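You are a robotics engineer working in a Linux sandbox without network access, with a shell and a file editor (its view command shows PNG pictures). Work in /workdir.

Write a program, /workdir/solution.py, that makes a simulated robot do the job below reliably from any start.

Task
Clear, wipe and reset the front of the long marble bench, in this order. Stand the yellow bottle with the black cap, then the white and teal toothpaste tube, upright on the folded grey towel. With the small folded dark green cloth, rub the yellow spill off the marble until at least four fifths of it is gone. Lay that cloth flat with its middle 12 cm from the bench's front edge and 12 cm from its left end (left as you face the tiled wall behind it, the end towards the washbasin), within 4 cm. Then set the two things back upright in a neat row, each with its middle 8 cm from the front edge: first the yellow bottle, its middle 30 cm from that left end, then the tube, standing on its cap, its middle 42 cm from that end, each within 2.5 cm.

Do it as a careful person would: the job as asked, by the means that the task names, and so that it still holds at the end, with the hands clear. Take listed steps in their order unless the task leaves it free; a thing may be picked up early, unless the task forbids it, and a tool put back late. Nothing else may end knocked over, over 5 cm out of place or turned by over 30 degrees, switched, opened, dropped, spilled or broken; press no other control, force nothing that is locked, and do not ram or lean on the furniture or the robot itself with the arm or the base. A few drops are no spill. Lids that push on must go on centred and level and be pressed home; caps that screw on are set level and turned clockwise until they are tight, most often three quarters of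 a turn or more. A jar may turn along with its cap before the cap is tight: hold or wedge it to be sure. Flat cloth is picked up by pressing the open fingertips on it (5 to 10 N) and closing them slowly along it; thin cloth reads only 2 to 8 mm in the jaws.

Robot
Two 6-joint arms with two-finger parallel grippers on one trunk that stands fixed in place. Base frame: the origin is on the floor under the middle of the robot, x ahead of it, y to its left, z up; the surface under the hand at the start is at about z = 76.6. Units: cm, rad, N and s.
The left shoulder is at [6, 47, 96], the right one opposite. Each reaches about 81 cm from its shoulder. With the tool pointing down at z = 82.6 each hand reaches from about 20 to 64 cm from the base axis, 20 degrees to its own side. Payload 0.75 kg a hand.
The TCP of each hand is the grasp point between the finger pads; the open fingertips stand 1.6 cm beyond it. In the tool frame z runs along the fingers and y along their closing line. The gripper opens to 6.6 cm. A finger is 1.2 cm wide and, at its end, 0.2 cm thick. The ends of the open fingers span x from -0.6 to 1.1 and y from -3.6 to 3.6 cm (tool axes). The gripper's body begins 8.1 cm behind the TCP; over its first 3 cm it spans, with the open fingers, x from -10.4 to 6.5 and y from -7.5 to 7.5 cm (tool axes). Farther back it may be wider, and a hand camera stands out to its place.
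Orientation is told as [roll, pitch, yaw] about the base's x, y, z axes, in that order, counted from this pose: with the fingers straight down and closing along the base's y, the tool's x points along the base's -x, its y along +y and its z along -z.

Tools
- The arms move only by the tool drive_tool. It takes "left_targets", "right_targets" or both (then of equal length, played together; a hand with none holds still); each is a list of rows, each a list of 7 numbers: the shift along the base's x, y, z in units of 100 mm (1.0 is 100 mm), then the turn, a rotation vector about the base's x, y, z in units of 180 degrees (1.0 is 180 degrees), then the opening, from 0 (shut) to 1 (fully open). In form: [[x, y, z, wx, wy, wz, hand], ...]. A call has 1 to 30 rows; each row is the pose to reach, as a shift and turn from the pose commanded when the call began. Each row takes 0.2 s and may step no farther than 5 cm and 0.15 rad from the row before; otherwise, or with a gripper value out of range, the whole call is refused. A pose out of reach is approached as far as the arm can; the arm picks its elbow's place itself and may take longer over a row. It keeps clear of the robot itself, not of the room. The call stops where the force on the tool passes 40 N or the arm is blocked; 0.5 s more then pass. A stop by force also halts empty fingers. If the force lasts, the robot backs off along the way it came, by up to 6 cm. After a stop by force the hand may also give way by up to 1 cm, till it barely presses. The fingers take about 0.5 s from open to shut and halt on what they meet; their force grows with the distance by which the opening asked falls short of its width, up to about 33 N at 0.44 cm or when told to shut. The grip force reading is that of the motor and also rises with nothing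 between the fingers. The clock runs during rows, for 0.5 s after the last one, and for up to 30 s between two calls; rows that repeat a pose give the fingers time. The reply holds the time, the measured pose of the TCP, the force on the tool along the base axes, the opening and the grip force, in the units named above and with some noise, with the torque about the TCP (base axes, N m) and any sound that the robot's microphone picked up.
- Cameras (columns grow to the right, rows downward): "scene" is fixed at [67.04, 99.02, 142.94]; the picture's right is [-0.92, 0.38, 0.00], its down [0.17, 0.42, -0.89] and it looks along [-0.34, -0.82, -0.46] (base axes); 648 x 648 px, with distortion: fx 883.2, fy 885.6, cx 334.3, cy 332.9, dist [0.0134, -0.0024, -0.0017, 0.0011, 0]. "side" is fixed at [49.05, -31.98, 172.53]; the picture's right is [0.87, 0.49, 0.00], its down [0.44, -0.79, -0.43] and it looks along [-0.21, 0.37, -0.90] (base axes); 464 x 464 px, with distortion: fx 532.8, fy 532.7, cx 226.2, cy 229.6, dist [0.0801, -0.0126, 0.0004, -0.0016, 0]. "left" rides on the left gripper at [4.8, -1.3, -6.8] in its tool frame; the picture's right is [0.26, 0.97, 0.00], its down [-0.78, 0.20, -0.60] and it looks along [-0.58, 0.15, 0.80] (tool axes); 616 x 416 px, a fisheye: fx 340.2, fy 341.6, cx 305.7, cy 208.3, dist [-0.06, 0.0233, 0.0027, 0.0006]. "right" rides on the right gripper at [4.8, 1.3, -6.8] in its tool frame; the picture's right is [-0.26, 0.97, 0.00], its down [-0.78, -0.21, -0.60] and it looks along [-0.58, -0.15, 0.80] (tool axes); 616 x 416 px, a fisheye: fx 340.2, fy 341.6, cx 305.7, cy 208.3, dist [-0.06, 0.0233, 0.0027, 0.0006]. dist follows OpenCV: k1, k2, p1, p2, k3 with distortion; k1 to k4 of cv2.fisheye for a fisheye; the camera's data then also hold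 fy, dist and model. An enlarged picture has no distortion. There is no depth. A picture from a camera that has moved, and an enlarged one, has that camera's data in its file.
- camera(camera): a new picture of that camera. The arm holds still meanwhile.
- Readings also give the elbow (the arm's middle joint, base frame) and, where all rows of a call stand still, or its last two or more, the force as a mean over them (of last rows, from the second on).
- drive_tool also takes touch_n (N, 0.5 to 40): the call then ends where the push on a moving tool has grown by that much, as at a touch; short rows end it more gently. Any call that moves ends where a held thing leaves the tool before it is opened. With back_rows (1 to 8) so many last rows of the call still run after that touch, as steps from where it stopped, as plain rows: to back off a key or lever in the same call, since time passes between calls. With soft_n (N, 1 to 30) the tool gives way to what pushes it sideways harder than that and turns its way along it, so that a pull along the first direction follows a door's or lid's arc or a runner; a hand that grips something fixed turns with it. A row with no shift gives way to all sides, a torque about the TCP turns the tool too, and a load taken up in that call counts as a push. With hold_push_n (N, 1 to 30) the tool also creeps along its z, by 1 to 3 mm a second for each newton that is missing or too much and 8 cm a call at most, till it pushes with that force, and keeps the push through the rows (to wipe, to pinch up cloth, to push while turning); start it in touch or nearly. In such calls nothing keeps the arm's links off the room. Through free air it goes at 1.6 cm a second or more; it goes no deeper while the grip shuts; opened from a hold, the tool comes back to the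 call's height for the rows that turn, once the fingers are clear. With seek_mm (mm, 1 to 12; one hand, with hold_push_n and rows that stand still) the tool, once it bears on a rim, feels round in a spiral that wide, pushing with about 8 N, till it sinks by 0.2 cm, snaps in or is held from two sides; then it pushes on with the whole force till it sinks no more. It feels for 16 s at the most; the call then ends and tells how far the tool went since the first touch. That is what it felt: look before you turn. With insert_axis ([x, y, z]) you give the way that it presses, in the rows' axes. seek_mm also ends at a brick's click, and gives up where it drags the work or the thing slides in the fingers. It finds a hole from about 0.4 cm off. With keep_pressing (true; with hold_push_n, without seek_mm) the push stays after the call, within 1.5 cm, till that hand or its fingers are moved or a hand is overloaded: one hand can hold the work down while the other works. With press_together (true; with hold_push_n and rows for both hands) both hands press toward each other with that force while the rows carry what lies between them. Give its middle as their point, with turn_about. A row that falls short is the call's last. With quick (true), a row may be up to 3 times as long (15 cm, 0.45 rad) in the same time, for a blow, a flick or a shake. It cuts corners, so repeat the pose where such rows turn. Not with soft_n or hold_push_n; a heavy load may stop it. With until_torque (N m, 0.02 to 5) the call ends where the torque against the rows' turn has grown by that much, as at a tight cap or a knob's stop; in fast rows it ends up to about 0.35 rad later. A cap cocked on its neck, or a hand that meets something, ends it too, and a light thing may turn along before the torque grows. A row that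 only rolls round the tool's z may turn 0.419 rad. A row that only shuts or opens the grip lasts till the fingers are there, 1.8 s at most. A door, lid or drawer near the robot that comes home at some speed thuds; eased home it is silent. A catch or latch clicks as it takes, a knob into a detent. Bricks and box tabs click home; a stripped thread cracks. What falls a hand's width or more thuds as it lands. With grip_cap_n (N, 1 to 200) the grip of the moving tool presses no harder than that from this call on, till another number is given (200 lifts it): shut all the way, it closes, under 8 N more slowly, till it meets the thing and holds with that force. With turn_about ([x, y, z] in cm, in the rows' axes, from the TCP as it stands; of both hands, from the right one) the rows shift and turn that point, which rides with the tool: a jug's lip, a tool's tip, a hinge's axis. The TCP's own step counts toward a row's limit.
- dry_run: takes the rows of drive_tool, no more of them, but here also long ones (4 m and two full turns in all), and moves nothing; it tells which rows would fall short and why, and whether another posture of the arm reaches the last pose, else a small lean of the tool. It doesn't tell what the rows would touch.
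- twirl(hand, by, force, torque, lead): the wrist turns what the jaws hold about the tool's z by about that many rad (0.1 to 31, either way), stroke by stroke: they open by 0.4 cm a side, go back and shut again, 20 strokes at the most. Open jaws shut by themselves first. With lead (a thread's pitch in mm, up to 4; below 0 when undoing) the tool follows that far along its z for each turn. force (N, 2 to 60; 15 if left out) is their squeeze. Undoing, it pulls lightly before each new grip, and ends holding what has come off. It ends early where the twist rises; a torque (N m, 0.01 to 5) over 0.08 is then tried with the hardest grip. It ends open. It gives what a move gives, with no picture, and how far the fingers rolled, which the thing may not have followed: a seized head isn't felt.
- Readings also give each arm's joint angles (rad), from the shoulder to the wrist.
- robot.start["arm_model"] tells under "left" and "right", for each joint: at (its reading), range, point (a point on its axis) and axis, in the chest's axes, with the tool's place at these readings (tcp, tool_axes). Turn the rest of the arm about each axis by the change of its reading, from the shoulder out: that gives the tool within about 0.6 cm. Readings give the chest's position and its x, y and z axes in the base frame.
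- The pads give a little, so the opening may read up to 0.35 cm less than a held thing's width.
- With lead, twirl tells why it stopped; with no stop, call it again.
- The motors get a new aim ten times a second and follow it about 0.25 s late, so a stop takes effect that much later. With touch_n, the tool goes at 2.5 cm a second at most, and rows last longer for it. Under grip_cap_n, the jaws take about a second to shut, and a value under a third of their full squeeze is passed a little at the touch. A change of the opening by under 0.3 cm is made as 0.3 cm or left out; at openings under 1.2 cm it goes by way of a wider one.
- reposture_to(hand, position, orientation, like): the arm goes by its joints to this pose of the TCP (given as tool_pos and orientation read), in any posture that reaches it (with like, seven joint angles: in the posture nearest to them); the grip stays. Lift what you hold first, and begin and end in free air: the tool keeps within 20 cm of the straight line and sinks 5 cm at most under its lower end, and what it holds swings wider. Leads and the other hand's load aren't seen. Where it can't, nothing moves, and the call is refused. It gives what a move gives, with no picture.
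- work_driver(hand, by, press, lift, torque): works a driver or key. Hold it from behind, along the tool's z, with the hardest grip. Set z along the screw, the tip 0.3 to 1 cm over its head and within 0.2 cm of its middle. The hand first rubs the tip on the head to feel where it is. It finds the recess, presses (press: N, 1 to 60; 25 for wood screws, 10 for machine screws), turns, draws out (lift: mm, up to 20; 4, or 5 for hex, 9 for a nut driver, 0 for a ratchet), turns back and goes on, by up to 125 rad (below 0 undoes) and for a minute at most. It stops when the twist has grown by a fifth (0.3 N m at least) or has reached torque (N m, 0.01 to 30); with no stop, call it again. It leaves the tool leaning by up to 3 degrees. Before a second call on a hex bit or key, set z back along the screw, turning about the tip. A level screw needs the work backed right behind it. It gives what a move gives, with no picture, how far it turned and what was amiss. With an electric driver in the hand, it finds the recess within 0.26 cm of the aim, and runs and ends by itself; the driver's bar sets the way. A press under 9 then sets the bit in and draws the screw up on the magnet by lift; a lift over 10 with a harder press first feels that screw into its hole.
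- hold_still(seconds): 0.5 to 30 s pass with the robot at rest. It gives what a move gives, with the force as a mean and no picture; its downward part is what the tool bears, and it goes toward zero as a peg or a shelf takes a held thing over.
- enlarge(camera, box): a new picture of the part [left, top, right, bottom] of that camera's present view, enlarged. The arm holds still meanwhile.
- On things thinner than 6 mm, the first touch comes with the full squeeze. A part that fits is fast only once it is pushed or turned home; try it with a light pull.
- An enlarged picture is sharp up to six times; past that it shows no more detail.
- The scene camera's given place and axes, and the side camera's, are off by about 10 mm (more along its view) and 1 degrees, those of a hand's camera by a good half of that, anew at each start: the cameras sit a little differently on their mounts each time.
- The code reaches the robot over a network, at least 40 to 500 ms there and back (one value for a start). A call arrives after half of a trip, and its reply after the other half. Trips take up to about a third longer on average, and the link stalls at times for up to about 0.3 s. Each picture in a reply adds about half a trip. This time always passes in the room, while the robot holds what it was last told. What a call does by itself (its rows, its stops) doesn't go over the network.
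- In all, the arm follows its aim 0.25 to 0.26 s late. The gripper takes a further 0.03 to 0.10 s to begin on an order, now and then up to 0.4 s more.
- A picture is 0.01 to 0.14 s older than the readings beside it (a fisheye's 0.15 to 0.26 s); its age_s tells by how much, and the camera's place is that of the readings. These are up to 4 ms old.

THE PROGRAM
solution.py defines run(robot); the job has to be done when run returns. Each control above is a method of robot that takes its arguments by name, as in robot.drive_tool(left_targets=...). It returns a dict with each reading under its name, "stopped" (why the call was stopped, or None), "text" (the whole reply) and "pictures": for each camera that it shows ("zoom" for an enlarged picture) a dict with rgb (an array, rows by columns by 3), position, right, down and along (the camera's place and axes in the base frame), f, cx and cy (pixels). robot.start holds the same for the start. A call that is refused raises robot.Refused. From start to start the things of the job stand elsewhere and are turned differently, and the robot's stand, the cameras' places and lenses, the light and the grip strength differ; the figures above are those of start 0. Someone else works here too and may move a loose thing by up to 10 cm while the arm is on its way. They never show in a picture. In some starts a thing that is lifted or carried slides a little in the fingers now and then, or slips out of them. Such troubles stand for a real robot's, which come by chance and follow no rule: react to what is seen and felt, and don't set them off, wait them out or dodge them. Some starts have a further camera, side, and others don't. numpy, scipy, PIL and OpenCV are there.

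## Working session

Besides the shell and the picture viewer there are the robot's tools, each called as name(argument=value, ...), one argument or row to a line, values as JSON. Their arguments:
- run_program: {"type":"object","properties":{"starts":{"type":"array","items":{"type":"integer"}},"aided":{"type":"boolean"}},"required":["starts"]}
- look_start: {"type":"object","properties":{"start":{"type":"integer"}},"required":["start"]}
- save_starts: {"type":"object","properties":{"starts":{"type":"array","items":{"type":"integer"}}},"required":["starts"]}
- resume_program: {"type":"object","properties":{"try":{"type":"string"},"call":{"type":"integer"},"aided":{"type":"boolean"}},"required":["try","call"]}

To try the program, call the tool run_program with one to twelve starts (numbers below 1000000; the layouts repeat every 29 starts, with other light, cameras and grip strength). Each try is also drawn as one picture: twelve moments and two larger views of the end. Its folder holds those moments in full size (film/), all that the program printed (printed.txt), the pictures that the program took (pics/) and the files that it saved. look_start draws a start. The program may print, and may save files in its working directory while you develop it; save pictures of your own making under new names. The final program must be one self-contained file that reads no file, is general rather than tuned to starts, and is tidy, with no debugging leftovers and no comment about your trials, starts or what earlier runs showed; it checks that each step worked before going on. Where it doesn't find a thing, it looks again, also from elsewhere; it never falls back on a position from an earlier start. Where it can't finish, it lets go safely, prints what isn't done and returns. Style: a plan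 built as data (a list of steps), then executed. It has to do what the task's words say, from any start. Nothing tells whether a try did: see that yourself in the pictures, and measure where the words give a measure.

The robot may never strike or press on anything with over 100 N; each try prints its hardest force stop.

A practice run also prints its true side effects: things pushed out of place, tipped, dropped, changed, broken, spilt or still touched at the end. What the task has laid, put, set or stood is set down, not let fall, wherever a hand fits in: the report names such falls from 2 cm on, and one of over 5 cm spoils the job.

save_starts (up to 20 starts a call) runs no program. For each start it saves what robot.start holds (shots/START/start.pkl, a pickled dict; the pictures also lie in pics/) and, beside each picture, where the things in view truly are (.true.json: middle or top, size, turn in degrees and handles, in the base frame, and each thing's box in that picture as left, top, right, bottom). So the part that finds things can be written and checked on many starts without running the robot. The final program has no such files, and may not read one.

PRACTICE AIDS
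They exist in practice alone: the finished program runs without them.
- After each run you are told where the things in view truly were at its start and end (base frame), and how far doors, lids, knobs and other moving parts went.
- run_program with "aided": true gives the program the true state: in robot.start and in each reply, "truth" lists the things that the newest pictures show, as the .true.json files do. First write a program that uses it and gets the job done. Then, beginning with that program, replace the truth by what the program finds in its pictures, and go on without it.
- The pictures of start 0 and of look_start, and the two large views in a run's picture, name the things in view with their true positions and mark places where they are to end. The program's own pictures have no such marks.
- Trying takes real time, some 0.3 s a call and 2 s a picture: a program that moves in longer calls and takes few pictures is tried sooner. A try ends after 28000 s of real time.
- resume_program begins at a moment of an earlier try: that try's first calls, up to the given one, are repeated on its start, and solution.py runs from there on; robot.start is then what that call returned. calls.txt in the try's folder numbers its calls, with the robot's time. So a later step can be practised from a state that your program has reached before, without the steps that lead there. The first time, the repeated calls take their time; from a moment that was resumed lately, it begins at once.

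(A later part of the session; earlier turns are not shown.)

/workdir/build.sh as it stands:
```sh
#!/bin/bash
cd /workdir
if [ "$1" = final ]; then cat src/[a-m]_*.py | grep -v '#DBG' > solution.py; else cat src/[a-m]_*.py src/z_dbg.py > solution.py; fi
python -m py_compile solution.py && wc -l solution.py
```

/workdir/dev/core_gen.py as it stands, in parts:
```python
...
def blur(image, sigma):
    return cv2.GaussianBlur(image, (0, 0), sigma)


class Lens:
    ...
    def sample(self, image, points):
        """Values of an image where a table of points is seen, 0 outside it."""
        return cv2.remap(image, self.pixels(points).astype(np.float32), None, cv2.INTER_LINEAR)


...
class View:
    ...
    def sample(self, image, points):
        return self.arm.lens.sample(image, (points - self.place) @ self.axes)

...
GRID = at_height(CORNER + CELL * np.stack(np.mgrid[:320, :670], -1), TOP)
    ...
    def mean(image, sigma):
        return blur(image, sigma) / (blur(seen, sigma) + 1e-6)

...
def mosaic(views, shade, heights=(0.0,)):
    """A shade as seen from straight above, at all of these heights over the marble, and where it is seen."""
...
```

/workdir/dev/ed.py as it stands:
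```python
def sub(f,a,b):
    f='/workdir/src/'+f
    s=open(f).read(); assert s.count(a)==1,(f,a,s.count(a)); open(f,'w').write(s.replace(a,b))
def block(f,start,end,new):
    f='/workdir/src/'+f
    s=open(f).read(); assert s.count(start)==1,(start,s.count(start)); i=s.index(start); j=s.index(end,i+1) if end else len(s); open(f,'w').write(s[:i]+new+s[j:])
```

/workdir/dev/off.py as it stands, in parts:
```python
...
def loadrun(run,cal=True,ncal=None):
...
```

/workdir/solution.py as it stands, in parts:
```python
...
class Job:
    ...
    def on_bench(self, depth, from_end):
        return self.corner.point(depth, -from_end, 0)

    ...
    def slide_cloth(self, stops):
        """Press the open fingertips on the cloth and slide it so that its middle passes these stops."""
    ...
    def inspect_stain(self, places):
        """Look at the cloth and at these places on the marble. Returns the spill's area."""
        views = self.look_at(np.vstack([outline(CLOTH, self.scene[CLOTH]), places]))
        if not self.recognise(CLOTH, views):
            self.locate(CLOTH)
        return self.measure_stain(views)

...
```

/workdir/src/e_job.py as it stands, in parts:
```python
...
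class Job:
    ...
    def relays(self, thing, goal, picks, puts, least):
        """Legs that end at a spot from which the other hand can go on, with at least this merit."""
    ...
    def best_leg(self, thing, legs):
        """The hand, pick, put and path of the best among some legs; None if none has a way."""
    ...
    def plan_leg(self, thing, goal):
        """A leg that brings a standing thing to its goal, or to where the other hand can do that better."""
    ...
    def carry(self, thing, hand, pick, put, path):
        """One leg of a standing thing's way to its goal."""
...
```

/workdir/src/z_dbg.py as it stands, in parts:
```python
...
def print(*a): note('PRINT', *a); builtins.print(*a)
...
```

```bash
cd /workdir && cat > dev/t30.py <<'EOF'
import sys,re; sys.path.insert(0,'/workdir/dev')
from off import *
rows=[]
for run in sys.argv[1:]:
    log,arms,views=loadrun(run)
    idx=[int(l[1:].split()[0]) for l in open(run+'/out.txt') if '] spill' in l][1:]
    ims=[]; S=[]
    for i in idx:
        vs=[v for v in views if v.i<=i][-4:]
        image,seen=mosaic(vs,'spill'); ims.append(image)
    st=blur(ims[0],1.0)>0.06; st&=(GRID[...,0]<50)&(np.abs(GRID[...,1]-10)<13)
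    st=cv2.dilate(st.astype(np.uint8),np.ones((7,7),np.uint8))>0
    print(run,[ '%.3f'%im[st].mean() for im in ims])
    rows.append(np.vstack([np.clip(128+im[20:220,330:630]*900,0,255).astype(np.uint8)[::-1,::-1] for im in ims[:1]+ims[-1:]]))
cv2.imwrite('/workdir/dev/m.png',np.vstack([np.hstack(rows[k:k+4]) for k in range(0,len(rows),4)]))
EOF
python dev/t30.py runs/017_start*
```

```text
runs/017_start15 ['0.100', '0.031']
runs/017_start17 ['0.090', '0.061']
runs/017_start18 ['0.104', '0.076']
runs/017_start19 ['0.110', '0.064']
runs/017_start20 ['0.097', '0.033']
runs/017_start21 ['0.082', '0.054']
runs/017_start22 ['0.103', '0.037']
runs/017_start26 ['0.102', '0.050']
```

View /workdir/dev/m.png

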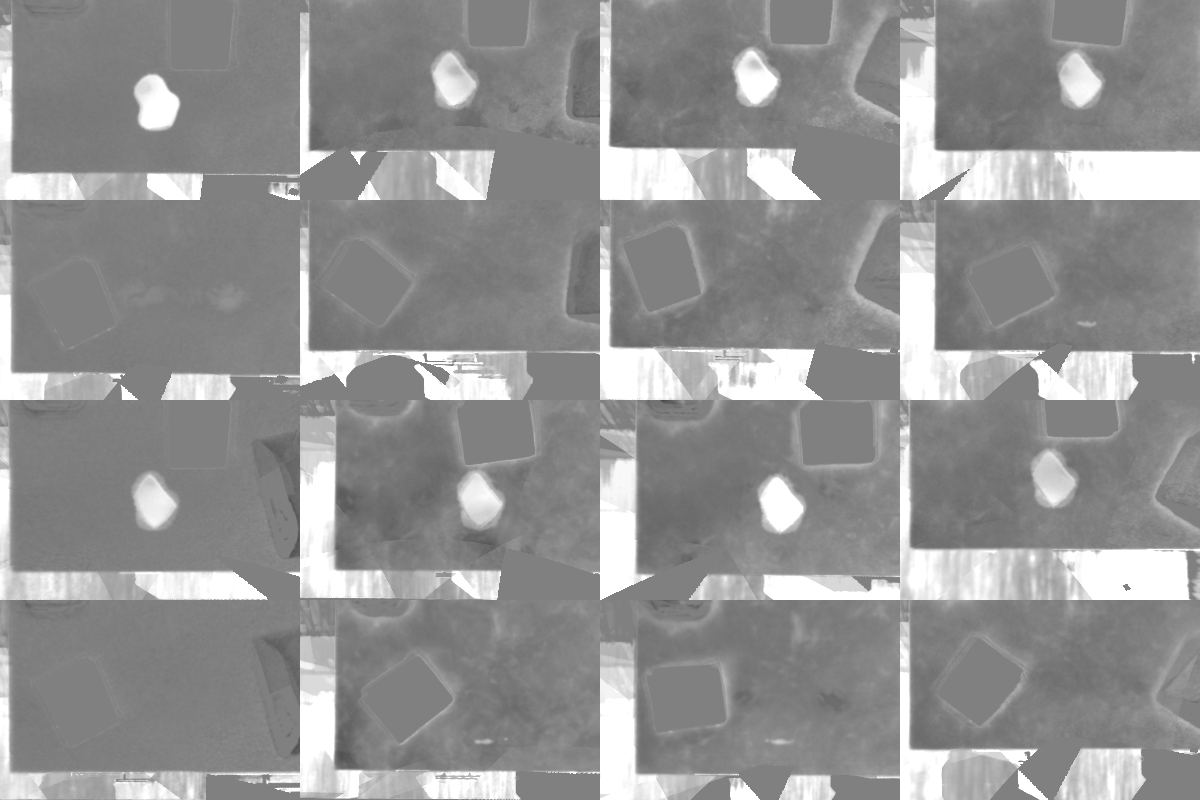

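```bash
cd /workdir && cat > dev/t31.py <<'EOF'
import sys,re; sys.path.insert(0,'/workdir/dev')
from off import *
rows=[]
for run in sys.argv[1:]:
    log,arms,views=loadrun(run)
    idx=[int(l[1:].split()[0]) for l in open(run+'/out.txt') if '] spill' in l][1:]
    ims=[]
    for i in (idx[0],idx[-1]):
        vs=[v for v in views if v.i<=i][-4:]
        for v in (vs[0],vs[3]) if i==idx[-1] else vs[:1]:
            ims.append(v.sample(v.rgb,GRID[40:190,360:620])[::-1,::-1,::-1])
    rows.append(np.hstack(ims))
cv2.imwrite('/workdir/dev/m.png',cv2.resize(np.vstack(rows),None,fx=1.6,fy=1.6,interpolation=cv2.INTER_CUBIC))
EOF
python dev/t31.py runs/017_start15 runs/017_start22 runs/017_start17
```

```text
(no output)
```

View /workdir/dev/m.png

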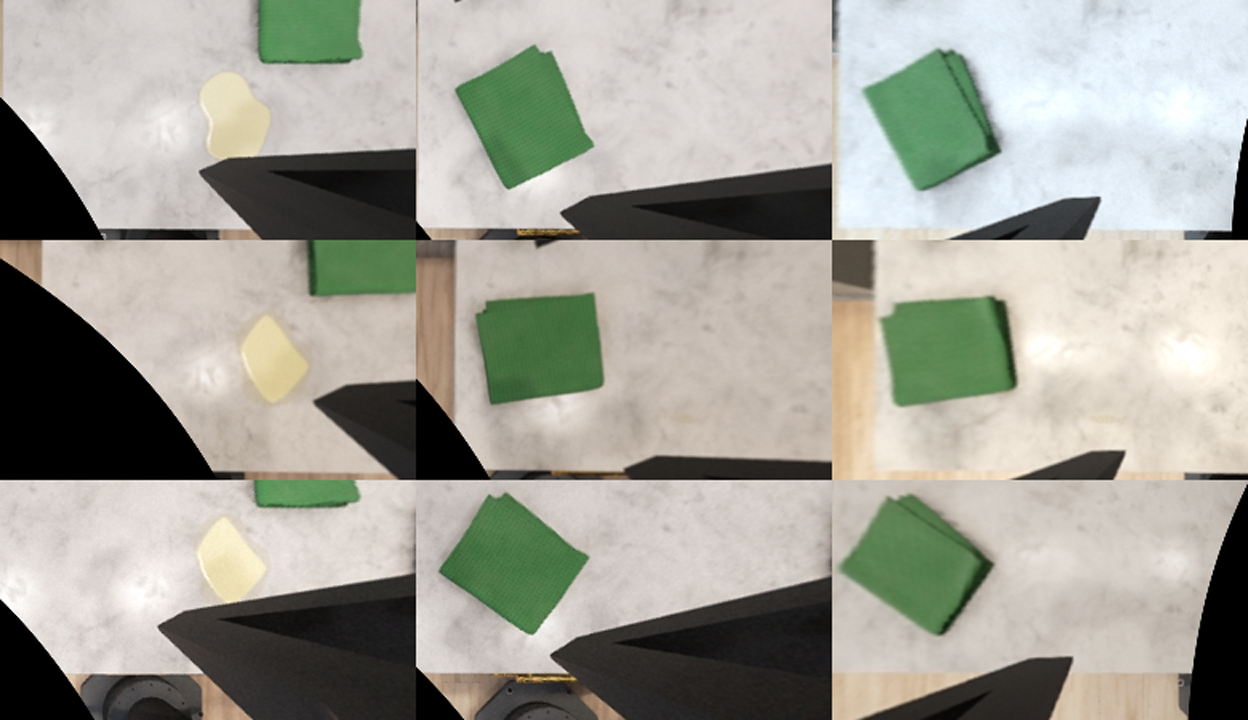

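```bash
cd /workdir && cat > src/zz_under.py <<'EOF'

def under(self):
    self.slide_cloth([self.on_bench(25, 33)])
    self.inspect_stain(np.array([self.on_bench(12, 5), self.on_bench(12, 20), self.on_bench(4, 12)]))
PLAN = PLAN[:4] + [("look under", under, ())] + PLAN[-1:]
EOF
./build.sh && cat src/zz_under.py >> solution.py
```

```text
1518 solution.py
```

run_program(
  starts=[28,1],
  aided=true,
)

```text
start 28: the program ran to its end; ended at 411 s after 192 calls; force stops 0; side effects: none; picture: runs/019_start28/film.png
truly, at the start (base frame, cm): hand wash bottle middle [36.7, 18.6, 85.0], turned 178.0 degrees; folded hand towel middle [36.9, -34.6, 79.3], turned -103.0 degrees; toothpaste tube middle [36.5, -2.8, 84.8], turned -171.0 degrees; folded cleaning cloth middle [51.0, -1.0, 77.6], turned 0.0 degrees; front of the bench top [36.0, -30.0, 76.6], turned 0.0 degrees; bottle cap middle [36.7, 18.6, 93.0], turned 178.0 degrees; lid middle [60.0, -24.0, 81.4], turned -90.0 degrees; face cream jar middle [60.0, -24.0, 79.1], turned -90.0 degrees; bar of soap middle [58.0, 28.0, 79.0], turned -90.0 degrees; soap dish middle [58.0, 28.0, 77.8], turned -90.0 degrees; lid of the wax tin middle [64.0, 0.0, 77.0], turned 0.0 degrees
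truly, at the end (base frame, cm): hand wash bottle middle [36.0, -39.4, 90.5], turned 2.0 degrees; folded hand towel middle [36.9, -34.6, 79.3], turned -103.0 degrees; toothpaste tube middle [38.7, -28.6, 90.4], turned 147.0 degrees; folded cleaning cloth middle [47.8, 6.5, 77.6], turned -2.0 degrees; bottle cap middle [36.0, -39.4, 98.5], turned 2.0 degrees
truly, parts that move: top centre drawer slides from 0 (shut) to 420 (open) mm: 0 at the start, 0 to 0 on the way, 0 at the end; top left drawer slides from 0 (shut) to 420 (open) mm: 0 at the start, 0 to 0 on the way, 0 at the end; soap pump slides from 0 (shut) to 13 (open) mm: -0 at the start, -0 to -0 on the way, -0 at the end; spray bottle trigger turns from 0 (shut) to 20 (open) degrees: -0 at the start, -0 to -0 on the way, -0 at the end
The job is done.

start 1: the program ran to its end; ended at 388 s after 190 calls; force stops 0; side effects: none; picture: runs/019_start1/film.png
truly, at the start (base frame, cm): hand wash bottle middle [43.0, 22.0, 85.0], turned 0.0 degrees; folded hand towel middle [37.9, -22.5, 79.3], turned -108.0 degrees; toothpaste tube middle [43.0, 4.0, 84.8], turned 0.0 degrees; folded cleaning cloth middle [56.0, 4.0, 77.6], turned 0.0 degrees; front of the bench top [41.0, -25.0, 76.6], turned 0.0 degrees; bottle cap middle [43.0, 22.0, 93.0], turned 0.0 degrees; bar of soap middle [63.0, 33.0, 79.0], turned -90.0 degrees; soap dish middle [63.0, 33.0, 77.8], turned -90.0 degrees; top left drawer middle [50.1, 18.4, 62.8], slid to 0.0 (shut 0.0, open 42.0)
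truly, at the end (base frame, cm): hand wash bottle middle [35.9, -27.5, 90.5], turned -95.0 degrees; folded hand towel middle [37.9, -22.5, 79.3], turned -108.0 degrees; toothpaste tube middle [40.2, -16.9, 90.4], turned -30.0 degrees; folded cleaning cloth middle [52.7, 11.3, 77.6], turned 20.0 degrees; bottle cap middle [35.9, -27.6, 98.5], turned -95.0 degrees
truly, parts that move: top left drawer slides from 0 (shut) to 420 (open) mm: 0 at the start, 0 to 0 on the way, 0 at the end; top centre drawer slides from 0 (shut) to 420 (open) mm: 0 at the start, 0 to 0 on the way, 0 at the end; spray bottle trigger turns from 0 (shut) to 20 (open) degrees: -0 at the start, -0 to -0 on the way, -0 at the end; middle left drawer slides from 0 (shut) to 420 (open) mm: 0 at the start, 0 to 0 on the way, 0 at the end; soap pump slides from 0 (shut) to 13 (open) mm: -0 at the start, -0 to -0 on the way, -0 at the end
The job is done.
```

```bash
cd /workdir && grep -h "\] spill" runs/019_start*/out.txt | cut -c1-60; python dev/t31.py runs/019_start28 runs/019_start1
```

```text
[44 77s] spill 165.6 [45.81 18.59 76.6 ] unseen 0.0
[147 261s] spill 71.5 [42.55 13.26 76.6 ] unseen 0.0
[170 335s] spill 0.0 0 unseen 0.0
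[189 380s] spill 0.0 0 unseen 0.0
[44 81s] spill 135.2 [38.14 13.86 76.6 ] unseen 0.0
[149 282s] spill 68.8 [37.05  8.01 76.6 ] unseen 0.0
[172 358s] spill 0.0 0 unseen 0.0
[191 405s] spill 0.0 0 unseen 0.0
```

View /workdir/dev/m.png

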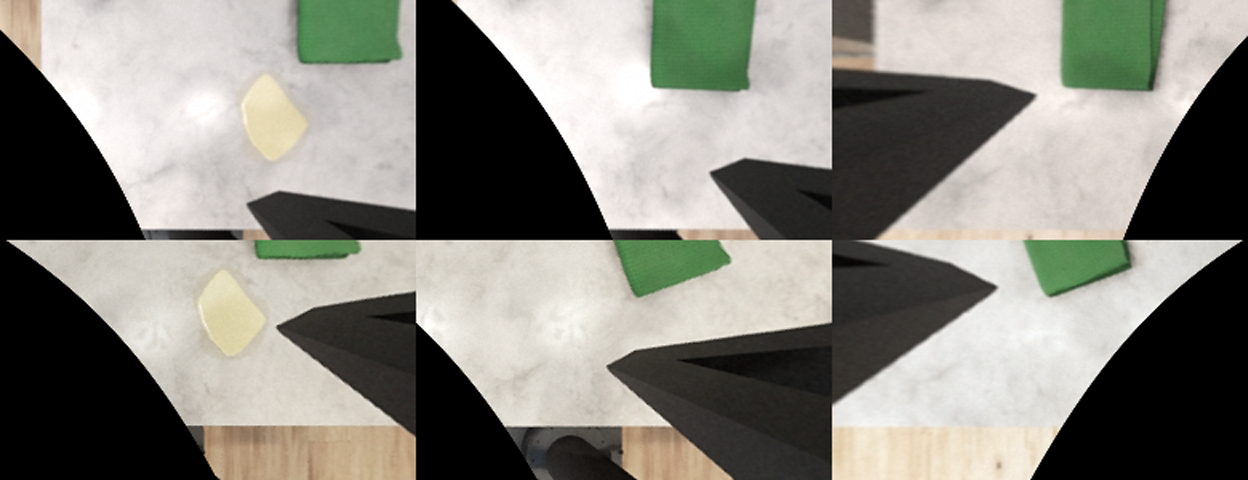

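```bash
cd /workdir && ./build.sh final && awk 'length>120{print FILENAME": "FNR": "length}' solution.py; python -m pyflakes solution.py 2>&1 | head; python - <<'EOF'
import ast,re
src=open('/workdir/solution.py').read(); t=ast.parse(src)
names=set()
for n in ast.walk(t):
    if isinstance(n,(ast.FunctionDef,ast.ClassDef)): names.add(n.name)
for n in t.body:
    if isinstance(n,ast.Assign):
        for x in ast.walk(n.targets[0]):
            if isinstance(x,ast.Name): names.add(x.id)
for n in ast.walk(t):
    if isinstance(n,ast.Attribute) and isinstance(n.ctx,ast.Store): names.add(n.attr)
print([n for n in sorted(names) if len(re.findall(r'\b'+n+r'\b',src))<2])
EOF
grep -nE "note\(|told\(|held\(self|truth|DBG|open\(" solution.py; sed -n '/^class Job/,/def survey/p' solution.py | head -5; sed -n '/def relays/,/def cloth_room/p' solution.py
```

```text
1452 solution.py
python3.13: No module named pyflakes
['run']
1194:    def see_held(self, hand, thing, views):
class Job:
    """The steps of the job, and what is known of the bench."""

    def __init__(self, robot):
        self.rig = Rig(robot)
    def relays(self, thing, goal, picks, puts, least):
        """Legs that end at a spot from which the other hand can go on, with at least this merit."""
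        others, arms = self.others(thing), self.rig.arms
        for spot, room in zip(*self.free_spots(thing, 2.0)):
            if max(apart(spot, arm.shoulder) for arm in arms.values()) > 72:
                continue
            rated = {hand: rate_grips(arm, spot, others) for hand, arm in arms.items()}
            way = apart(spot, self.scene[thing].foot) + apart(spot, goal)
            for hand, (grips, merits) in rated.items():
                again = fitted(rated[OTHER[hand]], thing, grips[0, :, 3, None, None])[1]
                onward = np.minimum(again.max(-1), puts[OTHER[hand]][1].max(-1)).max(-1)
                pick, put, merit = pair_grips(picks[hand], (grips, np.minimum(merits, onward) * (onward > least)))
                yield hand, pick, put, min(merit, 2.0) * room * np.exp(-way / 100)

    def best_leg(self, thing, legs):
        """The hand, pick, put and path of the best among some legs; None if none has a way."""
        others, ways = self.others(thing), []
        for hand, pick, put, merit in sorted((leg for leg in legs if leg[3] > 0), key=lambda leg: -leg[3])[:12]:
            path, room = plan_carry(self.rig.arms[hand], thing, pick, put, others, self.corner)
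            if path is not None:
                ways.append((room + 3 * np.log(merit), (hand, pick, put, path)))
        return max(ways, key=lambda way: way[0])[1] if ways else None

    def plan_leg(self, thing, goal):
        """A leg that brings a standing thing to its goal, or to where the other hand can do that better."""
        where, others, arms = self.scene[thing], self.others(thing), self.rig.arms
        picks = {hand: fitted(rate_grips(arm, where.foot, others), thing, where.yaw) for hand, arm in arms.items()}
        puts = {hand: rate_grips(arm, goal, others) for hand, arm in arms.items()}
        direct = [(hand, *pair_grips(picks[hand], puts[hand])) for hand in HANDS]
        merit = max(leg[3] for leg in direct)
        return (self.best_leg(thing, direct * int(merit > 0.6))
                or self.best_leg(thing, self.relays(thing, goal, picks, puts, min(2 * merit, 1.0)))
                or self.best_leg(thing, direct))

    def post_watcher(self, hand, path):
        """Place the other hand so that its camera sees what this one takes along a path."""
        arm, ends = self.rig.arms[hand], path[[0, -1]]
        way = np.vstack([path, stand_off(arm, ends)])
        points = np.vstack([at_height(ends, (ends[:, 2] + height).clip(TOP)) for height in (-GRIP, -3, 5)])
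        watch = plan_look(self.rig.arms[OTHER[hand]], points, np.vstack([way[:, :3], arm.wrist(way)]), self.side)
        if apart(self.rig.pose(hand), watch) < 26:
            self.rig.make_way_for(OTHER[hand])
        self.rig.travel(OTHER[hand], watch)

    def pick_up(self, hand, thing, pick, force):
        """Look again from just above, go in along the fingers and grip. Returns the pose of the grip."""
        self.rig.travel(hand, stand_off(self.rig.arms[hand], pick))
        self.rig.follow(hand, [drawn_back(pick, 10.0)], 1.5)
        self.hang = self.scene[thing].local(pick[:3])[2]
        self.confirm(thing)
        pick = hand_pose(grip_point(self.scene[thing], self.hang), *pick[3:])
        self.rig.follow(hand, [drawn_back(pick, 7.0), pick], 1.2, stretch=3)
        self.rig.settle(hand, pick)
        self.rig.grip(hand, force)
        self.check_hold(hand, thing)
        return self.rig.pose(hand)

    def check_hold(self, hand, thing):
        if not thing.grip_widths[0] < self.rig.width(hand) < thing.grip_widths[1]:
            raise Trouble(f"the {thing.name} is not properly in the fingers")

    def held_yaw(self, hand):
        """The jaws turn a flat thing along them, unless they hold it by its edges."""
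        return self.rig.pose(hand)[3] + (self.rig.width(hand) > 3.6) * np.pi / 2

    def see_held(self, hand, thing, views):
        """How far a held thing has slid down in the fingers, and how far its top has swung forward."""
        self.check_hold(hand, thing)
        pose = self.rig.pose(hand)
        where = find_held(thing, pose, self.hang, self.held_yaw(hand), views)
        if where.score < thing.faint:
            return 0.0, 0.0
        return where.local(pose[:3])[2] - self.hang, np.arcsin(where.axes[:, 2] @ along(pose[3]))

    def set_down(self, hand, thing, put, views):
        """Bring a held thing upright, lower it until it stands, let go and check it."""
        for _ in range(4):
            slid, swung = self.see_held(hand, thing, views)
            if abs(swung) < 0.1:
                break
            put = hand_pose(put[:3], put[3], self.rig.pose(hand)[4] + swung)
            self.rig.settle(hand, shifted(put, (slid + LIFT) * UP), 1.0)
            views = self.glance()
        above = shifted(put, (max(slid, -0.5) + 1.3) * UP)
        self.rig.follow(hand, [above], 1.0)
        self.rig.settle(hand, above, 0.5)
        self.rig.lower_to_touch(hand, put[2] + slid)
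        pose = self.rig.pose(hand)
        level = TOP + TOWEL.height * (pose[2] - slid - self.hang > TOP + TOWEL.height / 2)
        self.scene[thing] = Sighting(at_height(pose, level), turn(self.held_yaw(hand) * UP))
        self.rig.release(hand)
        self.confirm(thing)

    def carry(self, thing, hand, pick, put, path):
        """One leg of a standing thing's way to its goal."""
        self.post_watcher(hand, shifted(path, -LIFT * UP))
        pick = self.pick_up(hand, thing, pick, thing.grip_force)
        path[0, :2] = pick[:2]
        self.rig.follow(hand, [shifted(path[0], 0.8 * UP)], 1.0)
        self.rig.settle(hand, path[0], 1.0)
        views = self.glance()
        slid, _ = self.see_held(hand, thing, views)
        if slid > 1.6:
            print(f"The {thing.name} has slid in the fingers; it is set down for a new grip.")
            self.set_down(hand, thing, pick, views)
            return
        path = shifted(path, max(slid, 0.0) * UP)
        self.rig.follow(hand, path[1:], 1.6, stretch=6)
        views, other = self.glance(), OTHER_THING[thing]
        watching = views[HANDS.index(OTHER[hand])]
        if put[2] > TOP + GRIP + 1 and not is_covered(put, TOWEL, watching, {other: self.scene[other]}):
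            self.rig.follow(hand, path[::-1], 1.6, stretch=6)
            self.set_down(hand, thing, pick, self.glance())
            raise Trouble("the towel is not where it was")
        self.set_down(hand, thing, put, views)

    def make_room_for(self, thing):
        """Move the other tall thing aside, as it leaves no way to work on this one."""
        other = OTHER_THING[thing]
        where, spots = self.scene[other], self.free_spots(other, 3.0)[0]
        merits = apart(spots, grip_point(self.scene[thing])).clip(max=24) - np.abs(apart(spots, where.foot) - 14)
        for spot in spots[np.argsort(-merits)[:0 if where.lies else 24:4]]:
            leg = self.plan_leg(other, spot)
            if leg:
                return self.carry(other, *leg)
        raise Trouble(f"no hand can move the {thing.name}")

    def plan_raise(self, thing):
        """A way to stand a fallen thing up on free marble, or else to lay it where this can be done."""
        spots, others = self.free_spots(thing, 3.0)[0], self.others(thing)
        for stands in (True, False):
            ways = [(merit, (hand, path, stands)) for hand, arm in self.rig.arms.items()
                    for merit, path in plan_raising(arm, thing, self.scene[thing], spots, others, self.corner, stands)]
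            if ways:
                return max(ways, key=lambda way: way[0])[1]
        return None

    def raise_up(self, thing, hand, path, stands):
        self.post_watcher(hand, path)
        self.pick_up(hand, thing, path[0], 1.6 * thing.grip_force)
        self.rig.follow(hand, path[1:-1], 1.4, stretch=6)
        if stands:
            self.set_down(hand, thing, path[-1], self.glance())
        else:
            self.rig.lower_to_touch(hand, path[-1, 2])
            self.rig.release(hand)
            self.locate(thing)

    def bring(self, thing, goal, is_there):
        for _ in range(LEGS):
            if is_there(self.scene[thing]):
                return
            lies = self.scene[thing].lies
            leg = self.plan_raise(thing) if lies else self.plan_leg(thing, goal)
            if leg is None:
                self.make_room_for(thing)
            elif lies:
                self.raise_up(thing, *leg)
            else:
                self.carry(thing, *leg)
        if not is_there(self.scene[thing]):
            raise Trouble(f"the {thing.name} has not come to its place")

    def stand_on_towel(self, *things):
        """Each takes one half of the towel: the free one, or the one farther from the other thing."""
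        towel = self.scene[TOWEL]
        halves = [towel.point(x, 0, TOWEL.height) for x in (-5.5, 5.5)]
        for thing in things:
            other = self.scene[OTHER_THING[thing]]
            self.bring(thing, max(halves, key=lambda spot: apart(spot, other.foot)), lambda where: (
                not where.lies and where.foot[2] > TOP + 1 and side_gap(TOWEL, towel, where.foot) < -2.5))

    def stand_in_row(self, *things, share=0.62):
        """Set things at their places, to within a share of the tolerance."""
        for thing in things:
            goal, within = self.on_bench(*PLACES[thing]), share * TOLERANCES[thing]
            self.bring(thing, goal, lambda where: not where.lies and np.linalg.norm(where.foot - goal) < within)

    # Working with the cloth

    def cloth_room(self, middles):
```

```bash
cd /workdir && cat > /tmp/e6.py <<'EOF'
import sys; sys.path.insert(0,'/workdir/dev')
from ed import *
sub('e_job.py','''        return (self.best_leg(thing, direct * int(merit > 0.6))
                or self.best_leg(thing, self.relays(thing, goal, picks, puts, min(2 * merit, 1.0)))
                or self.best_leg(thing, direct))
''','''        leg = self.best_leg(thing, direct)
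        if leg and merit > 0.6:
            return leg
        return self.best_leg(thing, self.relays(thing, goal, picks, puts, min(2 * merit, 1.0) if leg else 0.0)) or leg
''')
sub('e_job.py','''        for spot in spots[np.argsort(-merits)[:0 if where.lies else 24:4]]:
            leg = self.plan_leg(other, spot)
            if leg:
                return self.carry(other, *leg)
''','''        for spot in spots[np.argsort(-merits)[:24:4]]:
            leg = None if where.lies else self.plan_leg(other, spot)
            if leg:
                self.carry(other, *leg)
                return
''')
EOF
python /tmp/e6.py && ./build.sh && (python dev/t13.py > /tmp/a.txt 2>&1 & python dev/t27.py 1 72 > /tmp/b.txt 2>&1; wait; cat /tmp/a.txt | sed -E 's/ [0-9]+s [0-9]+//g'; echo; cut -c1-500 /tmp/b.txt) && ./build.sh final && awk 'length>120{print FNR": "length}' solution.py; cp solution.py old/final_v1.py
```

```text
1520 solution.py
0 5 ; 1 5 ; 2 5 ; 3 5 ; 4 5 ; 5 5 ; 6 4 ; 7 5 ; 8 5 ; 9 5 ; 10 4 ; 11 5 ; 12 5 ; 13 5 ; 14 5 ; 15 5 ; 16 5 ; 17 5 ; 18 5 ; 19 5 ; 20 5 ; 21 5 ; 22 no truth 'front of the bench'
23 5 ; 24 5 ; 25 5 ; 26 5 ; 27 5 ; 28 5 ; 
bad 0 of 72
1454 solution.py
```

run_program(
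  starts=[116,117,118,119,120,121,122,123,124,125],
)

```text
start 116: the program ran to its end; ended at 514 s after 269 calls; force stops 0; side effects: none; picture: runs/020_start116/film.png
truly, at the start (base frame, cm): hand wash bottle middle [37.7, 23.9, 85.0], turned 7.0 degrees; folded hand towel middle [31.9, -23.3, 79.3], turned 86.0 degrees; toothpaste tube middle [37.3, 3.2, 84.8], turned -124.0 degrees; folded cleaning cloth middle [51.0, 4.0, 77.6], turned 0.0 degrees; front of the bench top [36.0, -25.0, 76.6], turned 0.0 degrees; bottle cap middle [37.7, 23.9, 93.0], turned 7.0 degrees; bar of soap middle [58.0, 33.0, 79.0], turned -90.0 degrees; soap dish middle [58.0, 33.0, 77.8], turned -90.0 degrees; lid middle [60.0, -19.0, 81.4], turned -90.0 degrees; face cream jar middle [60.0, -19.0, 79.1], turned -90.0 degrees; open tin of marble wax middle [67.5, 27.5, 78.1], turned -90.0 degrees; rinsing beaker middle [70.0, 17.0, 81.0], turned 0.0 degrees; lid of the wax tin middle [64.0, 5.0, 77.0], turned 0.0 degrees; basin plug middle [71.0, 37.0, 78.1], turned 0.0 degrees
truly, at the end (base frame, cm): hand wash bottle middle [30.8, 11.9, 85.0], turned 52.0 degrees; folded hand towel middle [31.9, -23.5, 79.3], turned 87.0 degrees; toothpaste tube middle [31.1, 0.2, 84.8], turned -123.0 degrees; folded cleaning cloth middle [35.8, 30.0, 77.6], turned 34.0 degrees; bottle cap middle [30.8, 11.9, 93.0], turned 52.0 degrees; bar of soap middle [58.0, 33.0, 79.0], turned -90.0 degrees
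truly, parts that move: top centre drawer slides from 0 (shut) to 420 (open) mm: 0 at the start, 0 to 0 on the way, 0 at the end; top left drawer slides from 0 (shut) to 420 (open) mm: 0 at the start, 0 to 0 on the way, 0 at the end; soap pump slides from 0 (shut) to 13 (open) mm: -0 at the start, -0 to -0 on the way, -0 at the end; spray bottle trigger turns from 0 (shut) to 20 (open) degrees: -0 at the start, -0 to -0 on the way, -0 at the end; middle left drawer slides from 0 (shut) to 420 (open) mm: 0 at the start, 0 to 0 on the way, 0 at the end
The job is done.

start 117: the program ran to its end; ended at 552 s after 267 calls; force stops 0; side effects: none; picture: runs/020_start117/film.png
truly, at the start (base frame, cm): hand wash bottle middle [43.0, 22.0, 85.0], turned 0.0 degrees; folded hand towel middle [37.9, -22.5, 79.3], turned -108.0 degrees; toothpaste tube middle [43.0, 4.0, 84.8], turned 0.0 degrees; folded cleaning cloth middle [56.0, 4.0, 77.6], turned 0.0 degrees; front of the bench top [41.0, -25.0, 76.6], turned 0.0 degrees; bottle cap middle [43.0, 22.0, 93.0], turned 0.0 degrees; bar of soap middle [63.0, 33.0, 79.0], turned -90.0 degrees; lid middle [65.0, -19.0, 81.4], turned -90.0 degrees; soap dish middle [63.0, 33.0, 77.8], turned -90.0 degrees; face cream jar middle [65.0, -19.0, 79.1], turned -90.0 degrees; top left drawer middle [50.1, 18.4, 62.8], slid to 0.0 (shut 0.0, open 42.0)
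truly, at the end (base frame, cm): hand wash bottle middle [36.2, 12.4, 85.0], turned 41.0 degrees; folded hand towel middle [37.9, -22.5, 79.3], turned -108.0 degrees; toothpaste tube middle [36.0, 0.4, 84.8], turned 54.0 degrees; folded cleaning cloth middle [40.5, 30.0, 77.6], turned -19.0 degrees; front of the bench top [41.0, -25.0, 76.6], turned 0.0 degrees; bottle cap middle [36.2, 12.4, 93.0], turned 41.0 degrees
truly, parts that move: top left drawer slides from 0 (shut) to 420 (open) mm: 0 at the start, 0 to 0 on the way, 0 at the end; top centre drawer slides from 0 (shut) to 420 (open) mm: 0 at the start, 0 to 0 on the way, 0 at the end; spray bottle trigger turns from 0 (shut) to 20 (open) degrees: -0 at the start, -0 to -0 on the way, -0 at the end; middle left drawer slides from 0 (shut) to 420 (open) mm: 0 at the start, 0 to 0 on the way, 0 at the end; soap pump slides from 0 (shut) to 13 (open) mm: -0 at the start, -0 to -0 on the way, -0 at the end
The job is done.

start 118: the program ran to its end; ended at 496 s after 271 calls; force stops 0; side effects: none; picture: runs/020_start118/film.png
truly, at the start (base frame, cm): hand wash bottle middle [37.4, 18.1, 85.0], turned -112.0 degrees; folded hand towel middle [35.2, -26.8, 79.3], turned -138.0 degrees; toothpaste tube middle [36.1, -2.7, 84.8], turned -143.0 degrees; folded cleaning cloth middle [50.3, -2.7, 77.6], turned 180.0 degrees; front of the bench top [36.0, -30.0, 76.6], turned 0.0 degrees; bottle cap middle [37.4, 18.1, 93.0], turned -112.0 degrees; lid middle [60.0, -24.0, 81.4], turned -90.0 degrees; bar of soap middle [58.0, 28.0, 79.0], turned -90.0 degrees; face cream jar middle [60.0, -24.0, 79.1], turned -90.0 degrees; soap dish middle [58.0, 28.0, 77.8], turned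 -90.0 degrees; lid of the wax tin middle [64.0, 0.0, 77.0], turned 0.0 degrees; top left drawer middle [45.1, 13.4, 62.8], slid to 0.0 (shut 0.0, open 42.0); rinsing beaker middle [70.0, 12.0, 81.0], turned 0.0 degrees; open tin of marble wax middle [67.5, 22.5, 78.1], turned -90.0 degrees
truly, at the end (base frame, cm): hand wash bottle middle [31.4, 7.0, 85.0], turned 121.0 degrees; folded hand towel middle [35.1, -26.9, 79.3], turned -138.0 degrees; toothpaste tube middle [31.4, -4.4, 84.8], turned -124.0 degrees; folded cleaning cloth middle [35.6, 25.3, 77.6], turned -150.0 degrees; front of the bench top [36.0, -30.0, 76.6], turned 0.0 degrees; bottle cap middle [31.4, 7.0, 93.0], turned 121.0 degrees
truly, parts that move: top left drawer slides from 0 (shut) to 420 (open) mm: 0 at the start, 0 to 0 on the way, 0 at the end; top centre drawer slides from 0 (shut) to 420 (open) mm: 0 at the start, 0 to 0 on the way, 0 at the end; soap pump slides from 0 (shut) to 13 (open) mm: -0 at the start, -0 to -0 on the way, -0 at the end; spray bottle trigger turns from 0 (shut) to 20 (open) degrees: -0 at the start, -0 to -0 on the way, -0 at the end
The job is done.

start 119: the program ran to its end; ended at 493 s after 264 calls; force stops 0; side effects: none; picture: runs/020_start119/film.png
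truly, at the start (base frame, cm): hand wash bottle middle [36.5, 18.6, 85.0], turned -22.0 degrees; folded hand towel middle [33.1, -20.2, 79.3], turned -7.0 degrees; toothpaste tube middle [36.4, -1.2, 84.8], turned 105.0 degrees; folded cleaning cloth middle [51.2, 1.6, 77.6], turned 91.0 degrees; front of the bench top [36.0, -30.0, 76.6], turned 0.0 degrees; bottle cap middle [36.5, 18.6, 93.0], turned -22.0 degrees; bar of soap middle [58.0, 28.0, 79.0], turned -90.0 degrees; soap dish middle [58.0, 28.0, 77.8], turned -90.0 degrees
truly, at the end (base frame, cm): hand wash bottle middle [31.0, 7.3, 85.0], turned -131.0 degrees; folded hand towel middle [33.1, -20.2, 79.3], turned -7.0 degrees; toothpaste tube middle [30.9, -5.0, 84.8], turned 61.0 degrees; folded cleaning cloth middle [35.6, 25.0, 77.6], turned 125.0 degrees; front of the bench top [36.0, -30.0, 76.6], turned 0.0 degrees; bottle cap middle [31.0, 7.3, 93.0], turned -131.0 degrees; bar of soap middle [58.0, 28.0, 79.0], turned -90.0 degrees
truly, parts that move: top centre drawer slides from 0 (shut) to 420 (open) mm: 0 at the start, 0 to 0 on the way, 0 at the end; top left drawer slides from 0 (shut) to 420 (open) mm: 0 at the start, 0 to 0 on the way, 0 at the end; soap pump slides from 0 (shut) to 13 (open) mm: -0 at the start, -0 to -0 on the way, -0 at the end; spray bottle trigger turns from 0 (shut) to 20 (open) degrees: -0 at the start, -0 to -0 on the way, -0 at the end
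The job is done.

start 120: the program ran to its end; ended at 505 s after 287 calls; force stops 0; side effects: none; picture: runs/020_start120/film.png
truly, at the start (base frame, cm): hand wash bottle middle [36.7, 22.3, 85.0], turned -84.0 degrees; folded hand towel middle [36.4, -18.7, 79.3], turned -85.0 degrees; toothpaste tube middle [38.0, 4.0, 84.8], turned 0.0 degrees; folded cleaning cloth middle [51.0, 4.0, 77.6], turned 0.0 degrees; front of the bench top [36.0, -25.0, 76.6], turned 0.0 degrees; bottle cap middle [36.7, 22.3, 93.0], turned -84.0 degrees; lid middle [60.0, -19.0, 81.4], turned -90.0 degrees; face cream jar middle [60.0, -19.0, 79.1], turned -90.0 degrees; lid of the wax tin middle [64.0, 5.0, 77.0], turned 0.0 degrees; bar of soap middle [58.0, 33.0, 79.0], turned -90.0 degrees; soap dish middle [58.0, 33.0, 77.8], turned -90.0 degrees
truly, at the end (base frame, cm): hand wash bottle middle [31.1, 11.7, 85.0], turned -54.0 degrees; folded hand towel middle [36.4, -18.7, 79.3], turned -85.0 degrees; toothpaste tube middle [30.6, -0.2, 84.8], turned 60.0 degrees; folded cleaning cloth middle [35.6, 29.8, 77.6], turned 16.0 degrees; front of the bench top [36.0, -25.0, 76.6], turned 0.0 degrees; bottle cap middle [31.1, 11.7, 93.0], turned -54.0 degrees; bar of soap middle [58.0, 33.0, 79.0], turned -90.0 degrees
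truly, parts that move: top centre drawer slides from 0 (shut) to 420 (open) mm: 0 at the start, 0 to 0 on the way, 0 at the end; top left drawer slides from 0 (shut) to 420 (open) mm: 0 at the start, 0 to 0 on the way, 0 at the end; soap pump slides from 0 (shut) to 13 (open) mm: -0 at the start, -0 to -0 on the way, -0 at the end; spray bottle trigger turns from 0 (shut) to 20 (open) degrees: -0 at the start, -0 to -0 on the way, -0 at the end
Trying to set the tube back: the load slipped out of the right hand.
The job is done.

start 121: the program ran to its end; ended at 517 s after 267 calls; force stops 0; side effects: none; picture: runs/020_start121/film.png
truly, at the start (base frame, cm): hand wash bottle middle [39.2, 22.6, 85.0], turned 146.0 degrees; folded hand towel middle [35.6, -19.6, 79.3], turned 16.0 degrees; toothpaste tube middle [38.4, 2.1, 84.8], turned 67.0 degrees; folded cleaning cloth middle [51.0, 4.0, 77.6], turned 0.0 degrees; front of the bench top [36.0, -25.0, 76.6], turned 0.0 degrees; bottle cap middle [39.2, 22.6, 93.0], turned 146.0 degrees; lid middle [60.0, -19.0, 81.4], turned -90.0 degrees; face cream jar middle [60.0, -19.0, 79.1], turned -90.0 degrees; lid of the wax tin middle [64.0, 5.0, 77.0], turned 0.0 degrees; bar of soap middle [58.0, 33.0, 79.0], turned -90.0 degrees
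truly, at the end (base frame, cm): hand wash bottle middle [30.9, 11.9, 85.0], turned -174.0 degrees; folded hand towel middle [35.6, -19.6, 79.3], turned 16.0 degrees; toothpaste tube middle [31.0, 0.2, 84.8], turned 65.0 degrees; folded cleaning cloth middle [35.2, 29.2, 77.6], turned 26.0 degrees; bottle cap middle [30.9, 11.9, 93.0], turned -174.0 degrees; bar of soap middle [58.0, 33.0, 79.0], turned -90.0 degrees
truly, parts that move: top centre drawer slides from 0 (shut) to 420 (open) mm: 0 at the start, 0 to 0 on the way, 0 at the end; top left drawer slides from 0 (shut) to 420 (open) mm: 0 at the start, 0 to 0 on the way, 0 at the end; soap pump slides from 0 (shut) to 13 (open) mm: -0 at the start, -0 to -0 on the way, -0 at the end; spray bottle trigger turns from 0 (shut) to 20 (open) degrees: -0 at the start, -0 to -0 on the way, -0 at the end
The job is done.

start 122: the program ran to its end; ended at 471 s after 240 calls; force stops 0; side effects: none; picture: runs/020_start122/film.png
truly, at the start (base frame, cm): hand wash bottle middle [38.2, 13.1, 85.0], turned -89.0 degrees; folded hand towel middle [35.6, -30.1, 79.3], turned -104.0 degrees; toothpaste tube middle [38.0, -6.0, 84.8], turned 0.0 degrees; folded cleaning cloth middle [51.0, -6.0, 77.6], turned 0.0 degrees; front of the bench top [36.0, -35.0, 76.6], turned 0.0 degrees; bottle cap middle [38.2, 13.1, 93.0], turned -89.0 degrees; lid middle [60.0, -29.0, 81.4], turned -90.0 degrees; face cream jar middle [60.0, -29.0, 79.1], turned -90.0 degrees; bar of soap middle [58.0, 23.0, 79.0], turned -90.0 degrees; soap dish middle [58.0, 23.0, 77.8], turned -90.0 degrees; lid of the wax tin middle [64.0, -5.0, 77.0], turned 0.0 degrees; top left drawer middle [45.1, 8.4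, 62.8], slid to 0.0 (shut 0.0, open 42.0); rinsing beaker middle [70.0, 7.0, 81.0], turned 0.0 degrees; open tin of marble wax middle [67.5, 17.5, 78.1], turned -90.0 degrees; top centre drawer middle [45.2, -35.0, 62.7], slid to 0.0 (shut 0.0, open 42.0); salts scoop middle [71.5, -27.0, 78.1], turned 85.0 degrees
truly, at the end (base frame, cm): hand wash bottle middle [31.6, 2.7, 85.0], turned -126.0 degrees; folded hand towel middle [35.5, -30.2, 79.3], turned -104.0 degrees; toothpaste tube middle [31.2, -9.6, 84.8], turned 53.0 degrees; folded cleaning cloth middle [35.3, 19.7, 77.6], turned 22.0 degrees; front of the bench top [36.0, -35.0, 76.6], turned 0.0 degrees; bottle cap middle [31.6, 2.7, 93.0], turned -126.0 degrees; lid middle [60.0, -29.0, 81.4], turned -90.0 degrees
truly, parts that move: top left drawer slides from 0 (shut) to 420 (open) mm: 0 at the start, 0 to 0 on the way, 0 at the end; top centre drawer slides from 0 (shut) to 420 (open) mm: 0 at the start, 0 to 0 on the way, 0 at the end; spray bottle trigger turns from 0 (shut) to 20 (open) degrees: -0 at the start, -0 to -0 on the way, -0 at the end; soap pump slides from 0 (shut) to 13 (open) mm: -0 at the start, -0 to -0 on the way, -0 at the end; middle left drawer slides from 0 (shut) to 420 (open) mm: 0 at the start, 0 to 0 on the way, 0 at the end
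The job is done.

start 123: the program ran to its end; ended at 502 s after 272 calls; force stops 0; side effects: none; picture: runs/020_start123/film.png
truly, at the start (base frame, cm): hand wash bottle middle [43.9, 18.9, 85.0], turned -131.0 degrees; folded hand towel middle [38.4, -25.4, 79.3], turned -162.0 degrees; toothpaste tube middle [43.0, -1.0, 84.8], turned 0.0 degrees; folded cleaning cloth middle [56.0, -1.0, 77.6], turned 0.0 degrees; front of the bench top [41.0, -30.0, 76.6], turned 0.0 degrees; bottle cap middle [43.9, 18.9, 93.0], turned -131.0 degrees; bar of soap middle [63.0, 28.0, 79.0], turned -90.0 degrees; soap dish middle [63.0, 28.0, 77.8], turned -90.0 degrees; open tin of marble wax middle [72.5, 22.5, 78.1], turned -90.0 degrees; top left drawer middle [50.1, 13.4, 62.8], slid to 0.0 (shut 0.0, open 42.0); rinsing beaker middle [75.0, 12.0, 81.0], turned 0.0 degrees
truly, at the end (base frame, cm): hand wash bottle middle [36.4, 7.7, 85.0], turned 114.0 degrees; folded hand towel middle [38.4, -25.4, 79.3], turned -162.0 degrees; toothpaste tube middle [36.2, -4.6, 84.8], turned 57.0 degrees; folded cleaning cloth middle [40.5, 25.1, 77.6], turned 31.0 degrees; front of the bench top [41.0, -30.0, 76.6], turned 0.0 degrees; bottle cap middle [36.4, 7.7, 93.0], turned 114.0 degrees
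truly, parts that move: top left drawer slides from 0 (shut) to 420 (open) mm: 0 at the start, 0 to 0 on the way, 0 at the end; top centre drawer slides from 0 (shut) to 420 (open) mm: 0 at the start, 0 to 0 on the way, 0 at the end; spray bottle trigger turns from 0 (shut) to 20 (open) degrees: -0 at the start, -0 to -0 on the way, -0 at the end; middle left drawer slides from 0 (shut) to 420 (open) mm: 0 at the start, 0 to 0 on the way, 0 at the end; soap pump slides from 0 (shut) to 13 (open) mm: -0 at the start, -0 to -0 on the way, -0 at the end
The job is done.

start 124: the program ran to its end; ended at 498 s after 275 calls; force stops 0; side effects: none; picture: runs/020_start124/film.png
truly, at the start (base frame, cm): hand wash bottle middle [38.0, 17.0, 85.0], turned 0.0 degrees; folded hand towel middle [34.0, -35.0, 79.3], turned -82.0 degrees; toothpaste tube middle [37.1, -0.7, 84.8], turned 10.0 degrees; folded cleaning cloth middle [50.8, 3.3, 77.6], turned 82.0 degrees; front of the bench top [36.0, -30.0, 76.6], turned 0.0 degrees; bottle cap middle [38.0, 17.0, 93.0], turned 0.0 degrees; lid middle [60.0, -24.0, 81.4], turned -90.0 degrees; bar of soap middle [58.0, 28.0, 79.0], turned -90.0 degrees; soap dish middle [58.0, 28.0, 77.8], turned -90.0 degrees; face cream jar middle [60.0, -24.0, 79.1], turned -90.0 degrees; lid of the wax tin middle [64.0, 0.0, 77.0], turned 0.0 degrees; top left drawer middle [45.1, 13.4, 62.8], slid to 0.0 (shut 0.0, open 42.0); open tin of marble wax middle [67.5, 22.5, 78.1], turned -90.0 degrees; rinsing beaker middle [70.0, 12.0, 81.0], turned 0.0 degrees
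truly, at the end (base frame, cm): hand wash bottle middle [31.8, 7.8, 85.0], turned -148.0 degrees; folded hand towel middle [33.9, -35.1, 79.3], turned -82.0 degrees; toothpaste tube middle [30.9, -4.6, 84.8], turned 57.0 degrees; folded cleaning cloth middle [35.1, 24.6, 77.6], turned 120.0 degrees; bottle cap middle [31.8, 7.8, 93.0], turned -148.0 degrees
truly, parts that move: top left drawer slides from 0 (shut) to 420 (open) mm: 0 at the start, 0 to 0 on the way, 0 at the end; top centre drawer slides from 0 (shut) to 420 (open) mm: 0 at the start, 0 to 0 on the way, 0 at the end; soap pump slides from 0 (shut) to 13 (open) mm: -0 at the start, -0 to -0 on the way, -0 at the end; spray bottle trigger turns from 0 (shut) to 20 (open) degrees: -0 at the start, -0 to -0 on the way, -0 at the end
The job is done.

start 125: the program ran to its end; ended at 533 s after 268 calls; force stops 0; side effects: none; picture: runs/020_start125/film.png
truly, at the start (base frame, cm): hand wash bottle middle [41.9, 17.4, 85.0], turned -100.0 degrees; folded hand towel middle [39.1, -26.3, 79.3], turned 148.0 degrees; toothpaste tube middle [41.2, -2.2, 84.8], turned 110.0 degrees; folded cleaning cloth middle [56.0, -1.0, 77.6], turned 0.0 degrees; front of the bench top [41.0, -30.0, 76.6], turned 0.0 degrees; bottle cap middle [41.9, 17.4, 93.0], turned -100.0 degrees
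truly, at the end (base frame, cm): hand wash bottle middle [35.9, 7.1, 85.0], turned 107.0 degrees; folded hand towel middle [39.1, -26.3, 79.3], turned 148.0 degrees; toothpaste tube middle [35.8, -4.5, 84.8], turned 55.0 degrees; folded cleaning cloth middle [40.7, 25.4, 77.6], turned 4.0 degrees; bottle cap middle [35.9, 7.1, 93.0], turned 107.0 degrees
truly, parts that move: top centre drawer slides from 0 (shut) to 420 (open) mm: 0 at the start, 0 to 0 on the way, 0 at the end; top left drawer slides from 0 (shut) to 420 (open) mm: 0 at the start, 0 to 0 on the way, 0 at the end; spray bottle trigger turns from 0 (shut) to 20 (open) degrees: -0 at the start, -0 to -0 on the way, -0 at the end; soap pump slides from 0 (shut) to 13 (open) mm: -0 at the start, -0 to -0 on the way, -0 at the end
The job is done.
```

```bash
cd /workdir && ls runs/020_start116 runs/020_start116/film | head -40; ls runs/020_start116/pics | wc -l; ls runs/020_start116/pics | tail -4; head -5 runs/020_start116/calls.txt | cut -c1-160; grep -c . runs/020_start116/calls.txt
```

```text
runs/020_start116:
calls.txt
film
film.png
pics
printed.txt
solution.py

runs/020_start116/film:
00_0s.png
01_26s.png
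02_49s.png
03_79s.png
04_125s.png
05_157s.png
06_185s.png
07_232s.png
08_275s.png
09_352s.png
10_417s.png
11_514s.png
172
304_left.json
304_left.png
306_left.json
306_left.png
1 0.1 s camera
2 0.5 s camera
3 3.4 s drive_tool
4 6.8 s drive_tool
5 7.0 s camera
269
```

```bash
cd /workdir && cat > dev/ends.py <<'EOF'
import sys,glob,cv2,numpy as np
rows=[]
for run in sys.argv[1:]:
    fs=sorted(glob.glob(run+'/film/*.png')); ims=[]
    for f in (fs[8],fs[9],fs[-1]):
        im=cv2.imread(f); h,w=im.shape[:2]
        im=cv2.resize(im[int(.45*h):int(.92*h),0:int(.9*w)],(260,136),interpolation=cv2.INTER_AREA)
        cv2.putText(im,run.split('start')[-1]+' '+f.split('_')[-1][:-4],(150,130),0,.45,(0,255,255),1); ims.append(im)
    rows.append(np.hstack(ims))
if len(rows)%2: rows.append(rows[0]*0)
cv2.imwrite('/workdir/dev/m.png',np.vstack([np.hstack(rows[k:k+2]) for k in range(0,len(rows),2)]))
EOF
python dev/ends.py runs/020_start*
```

```text
(no output)
```

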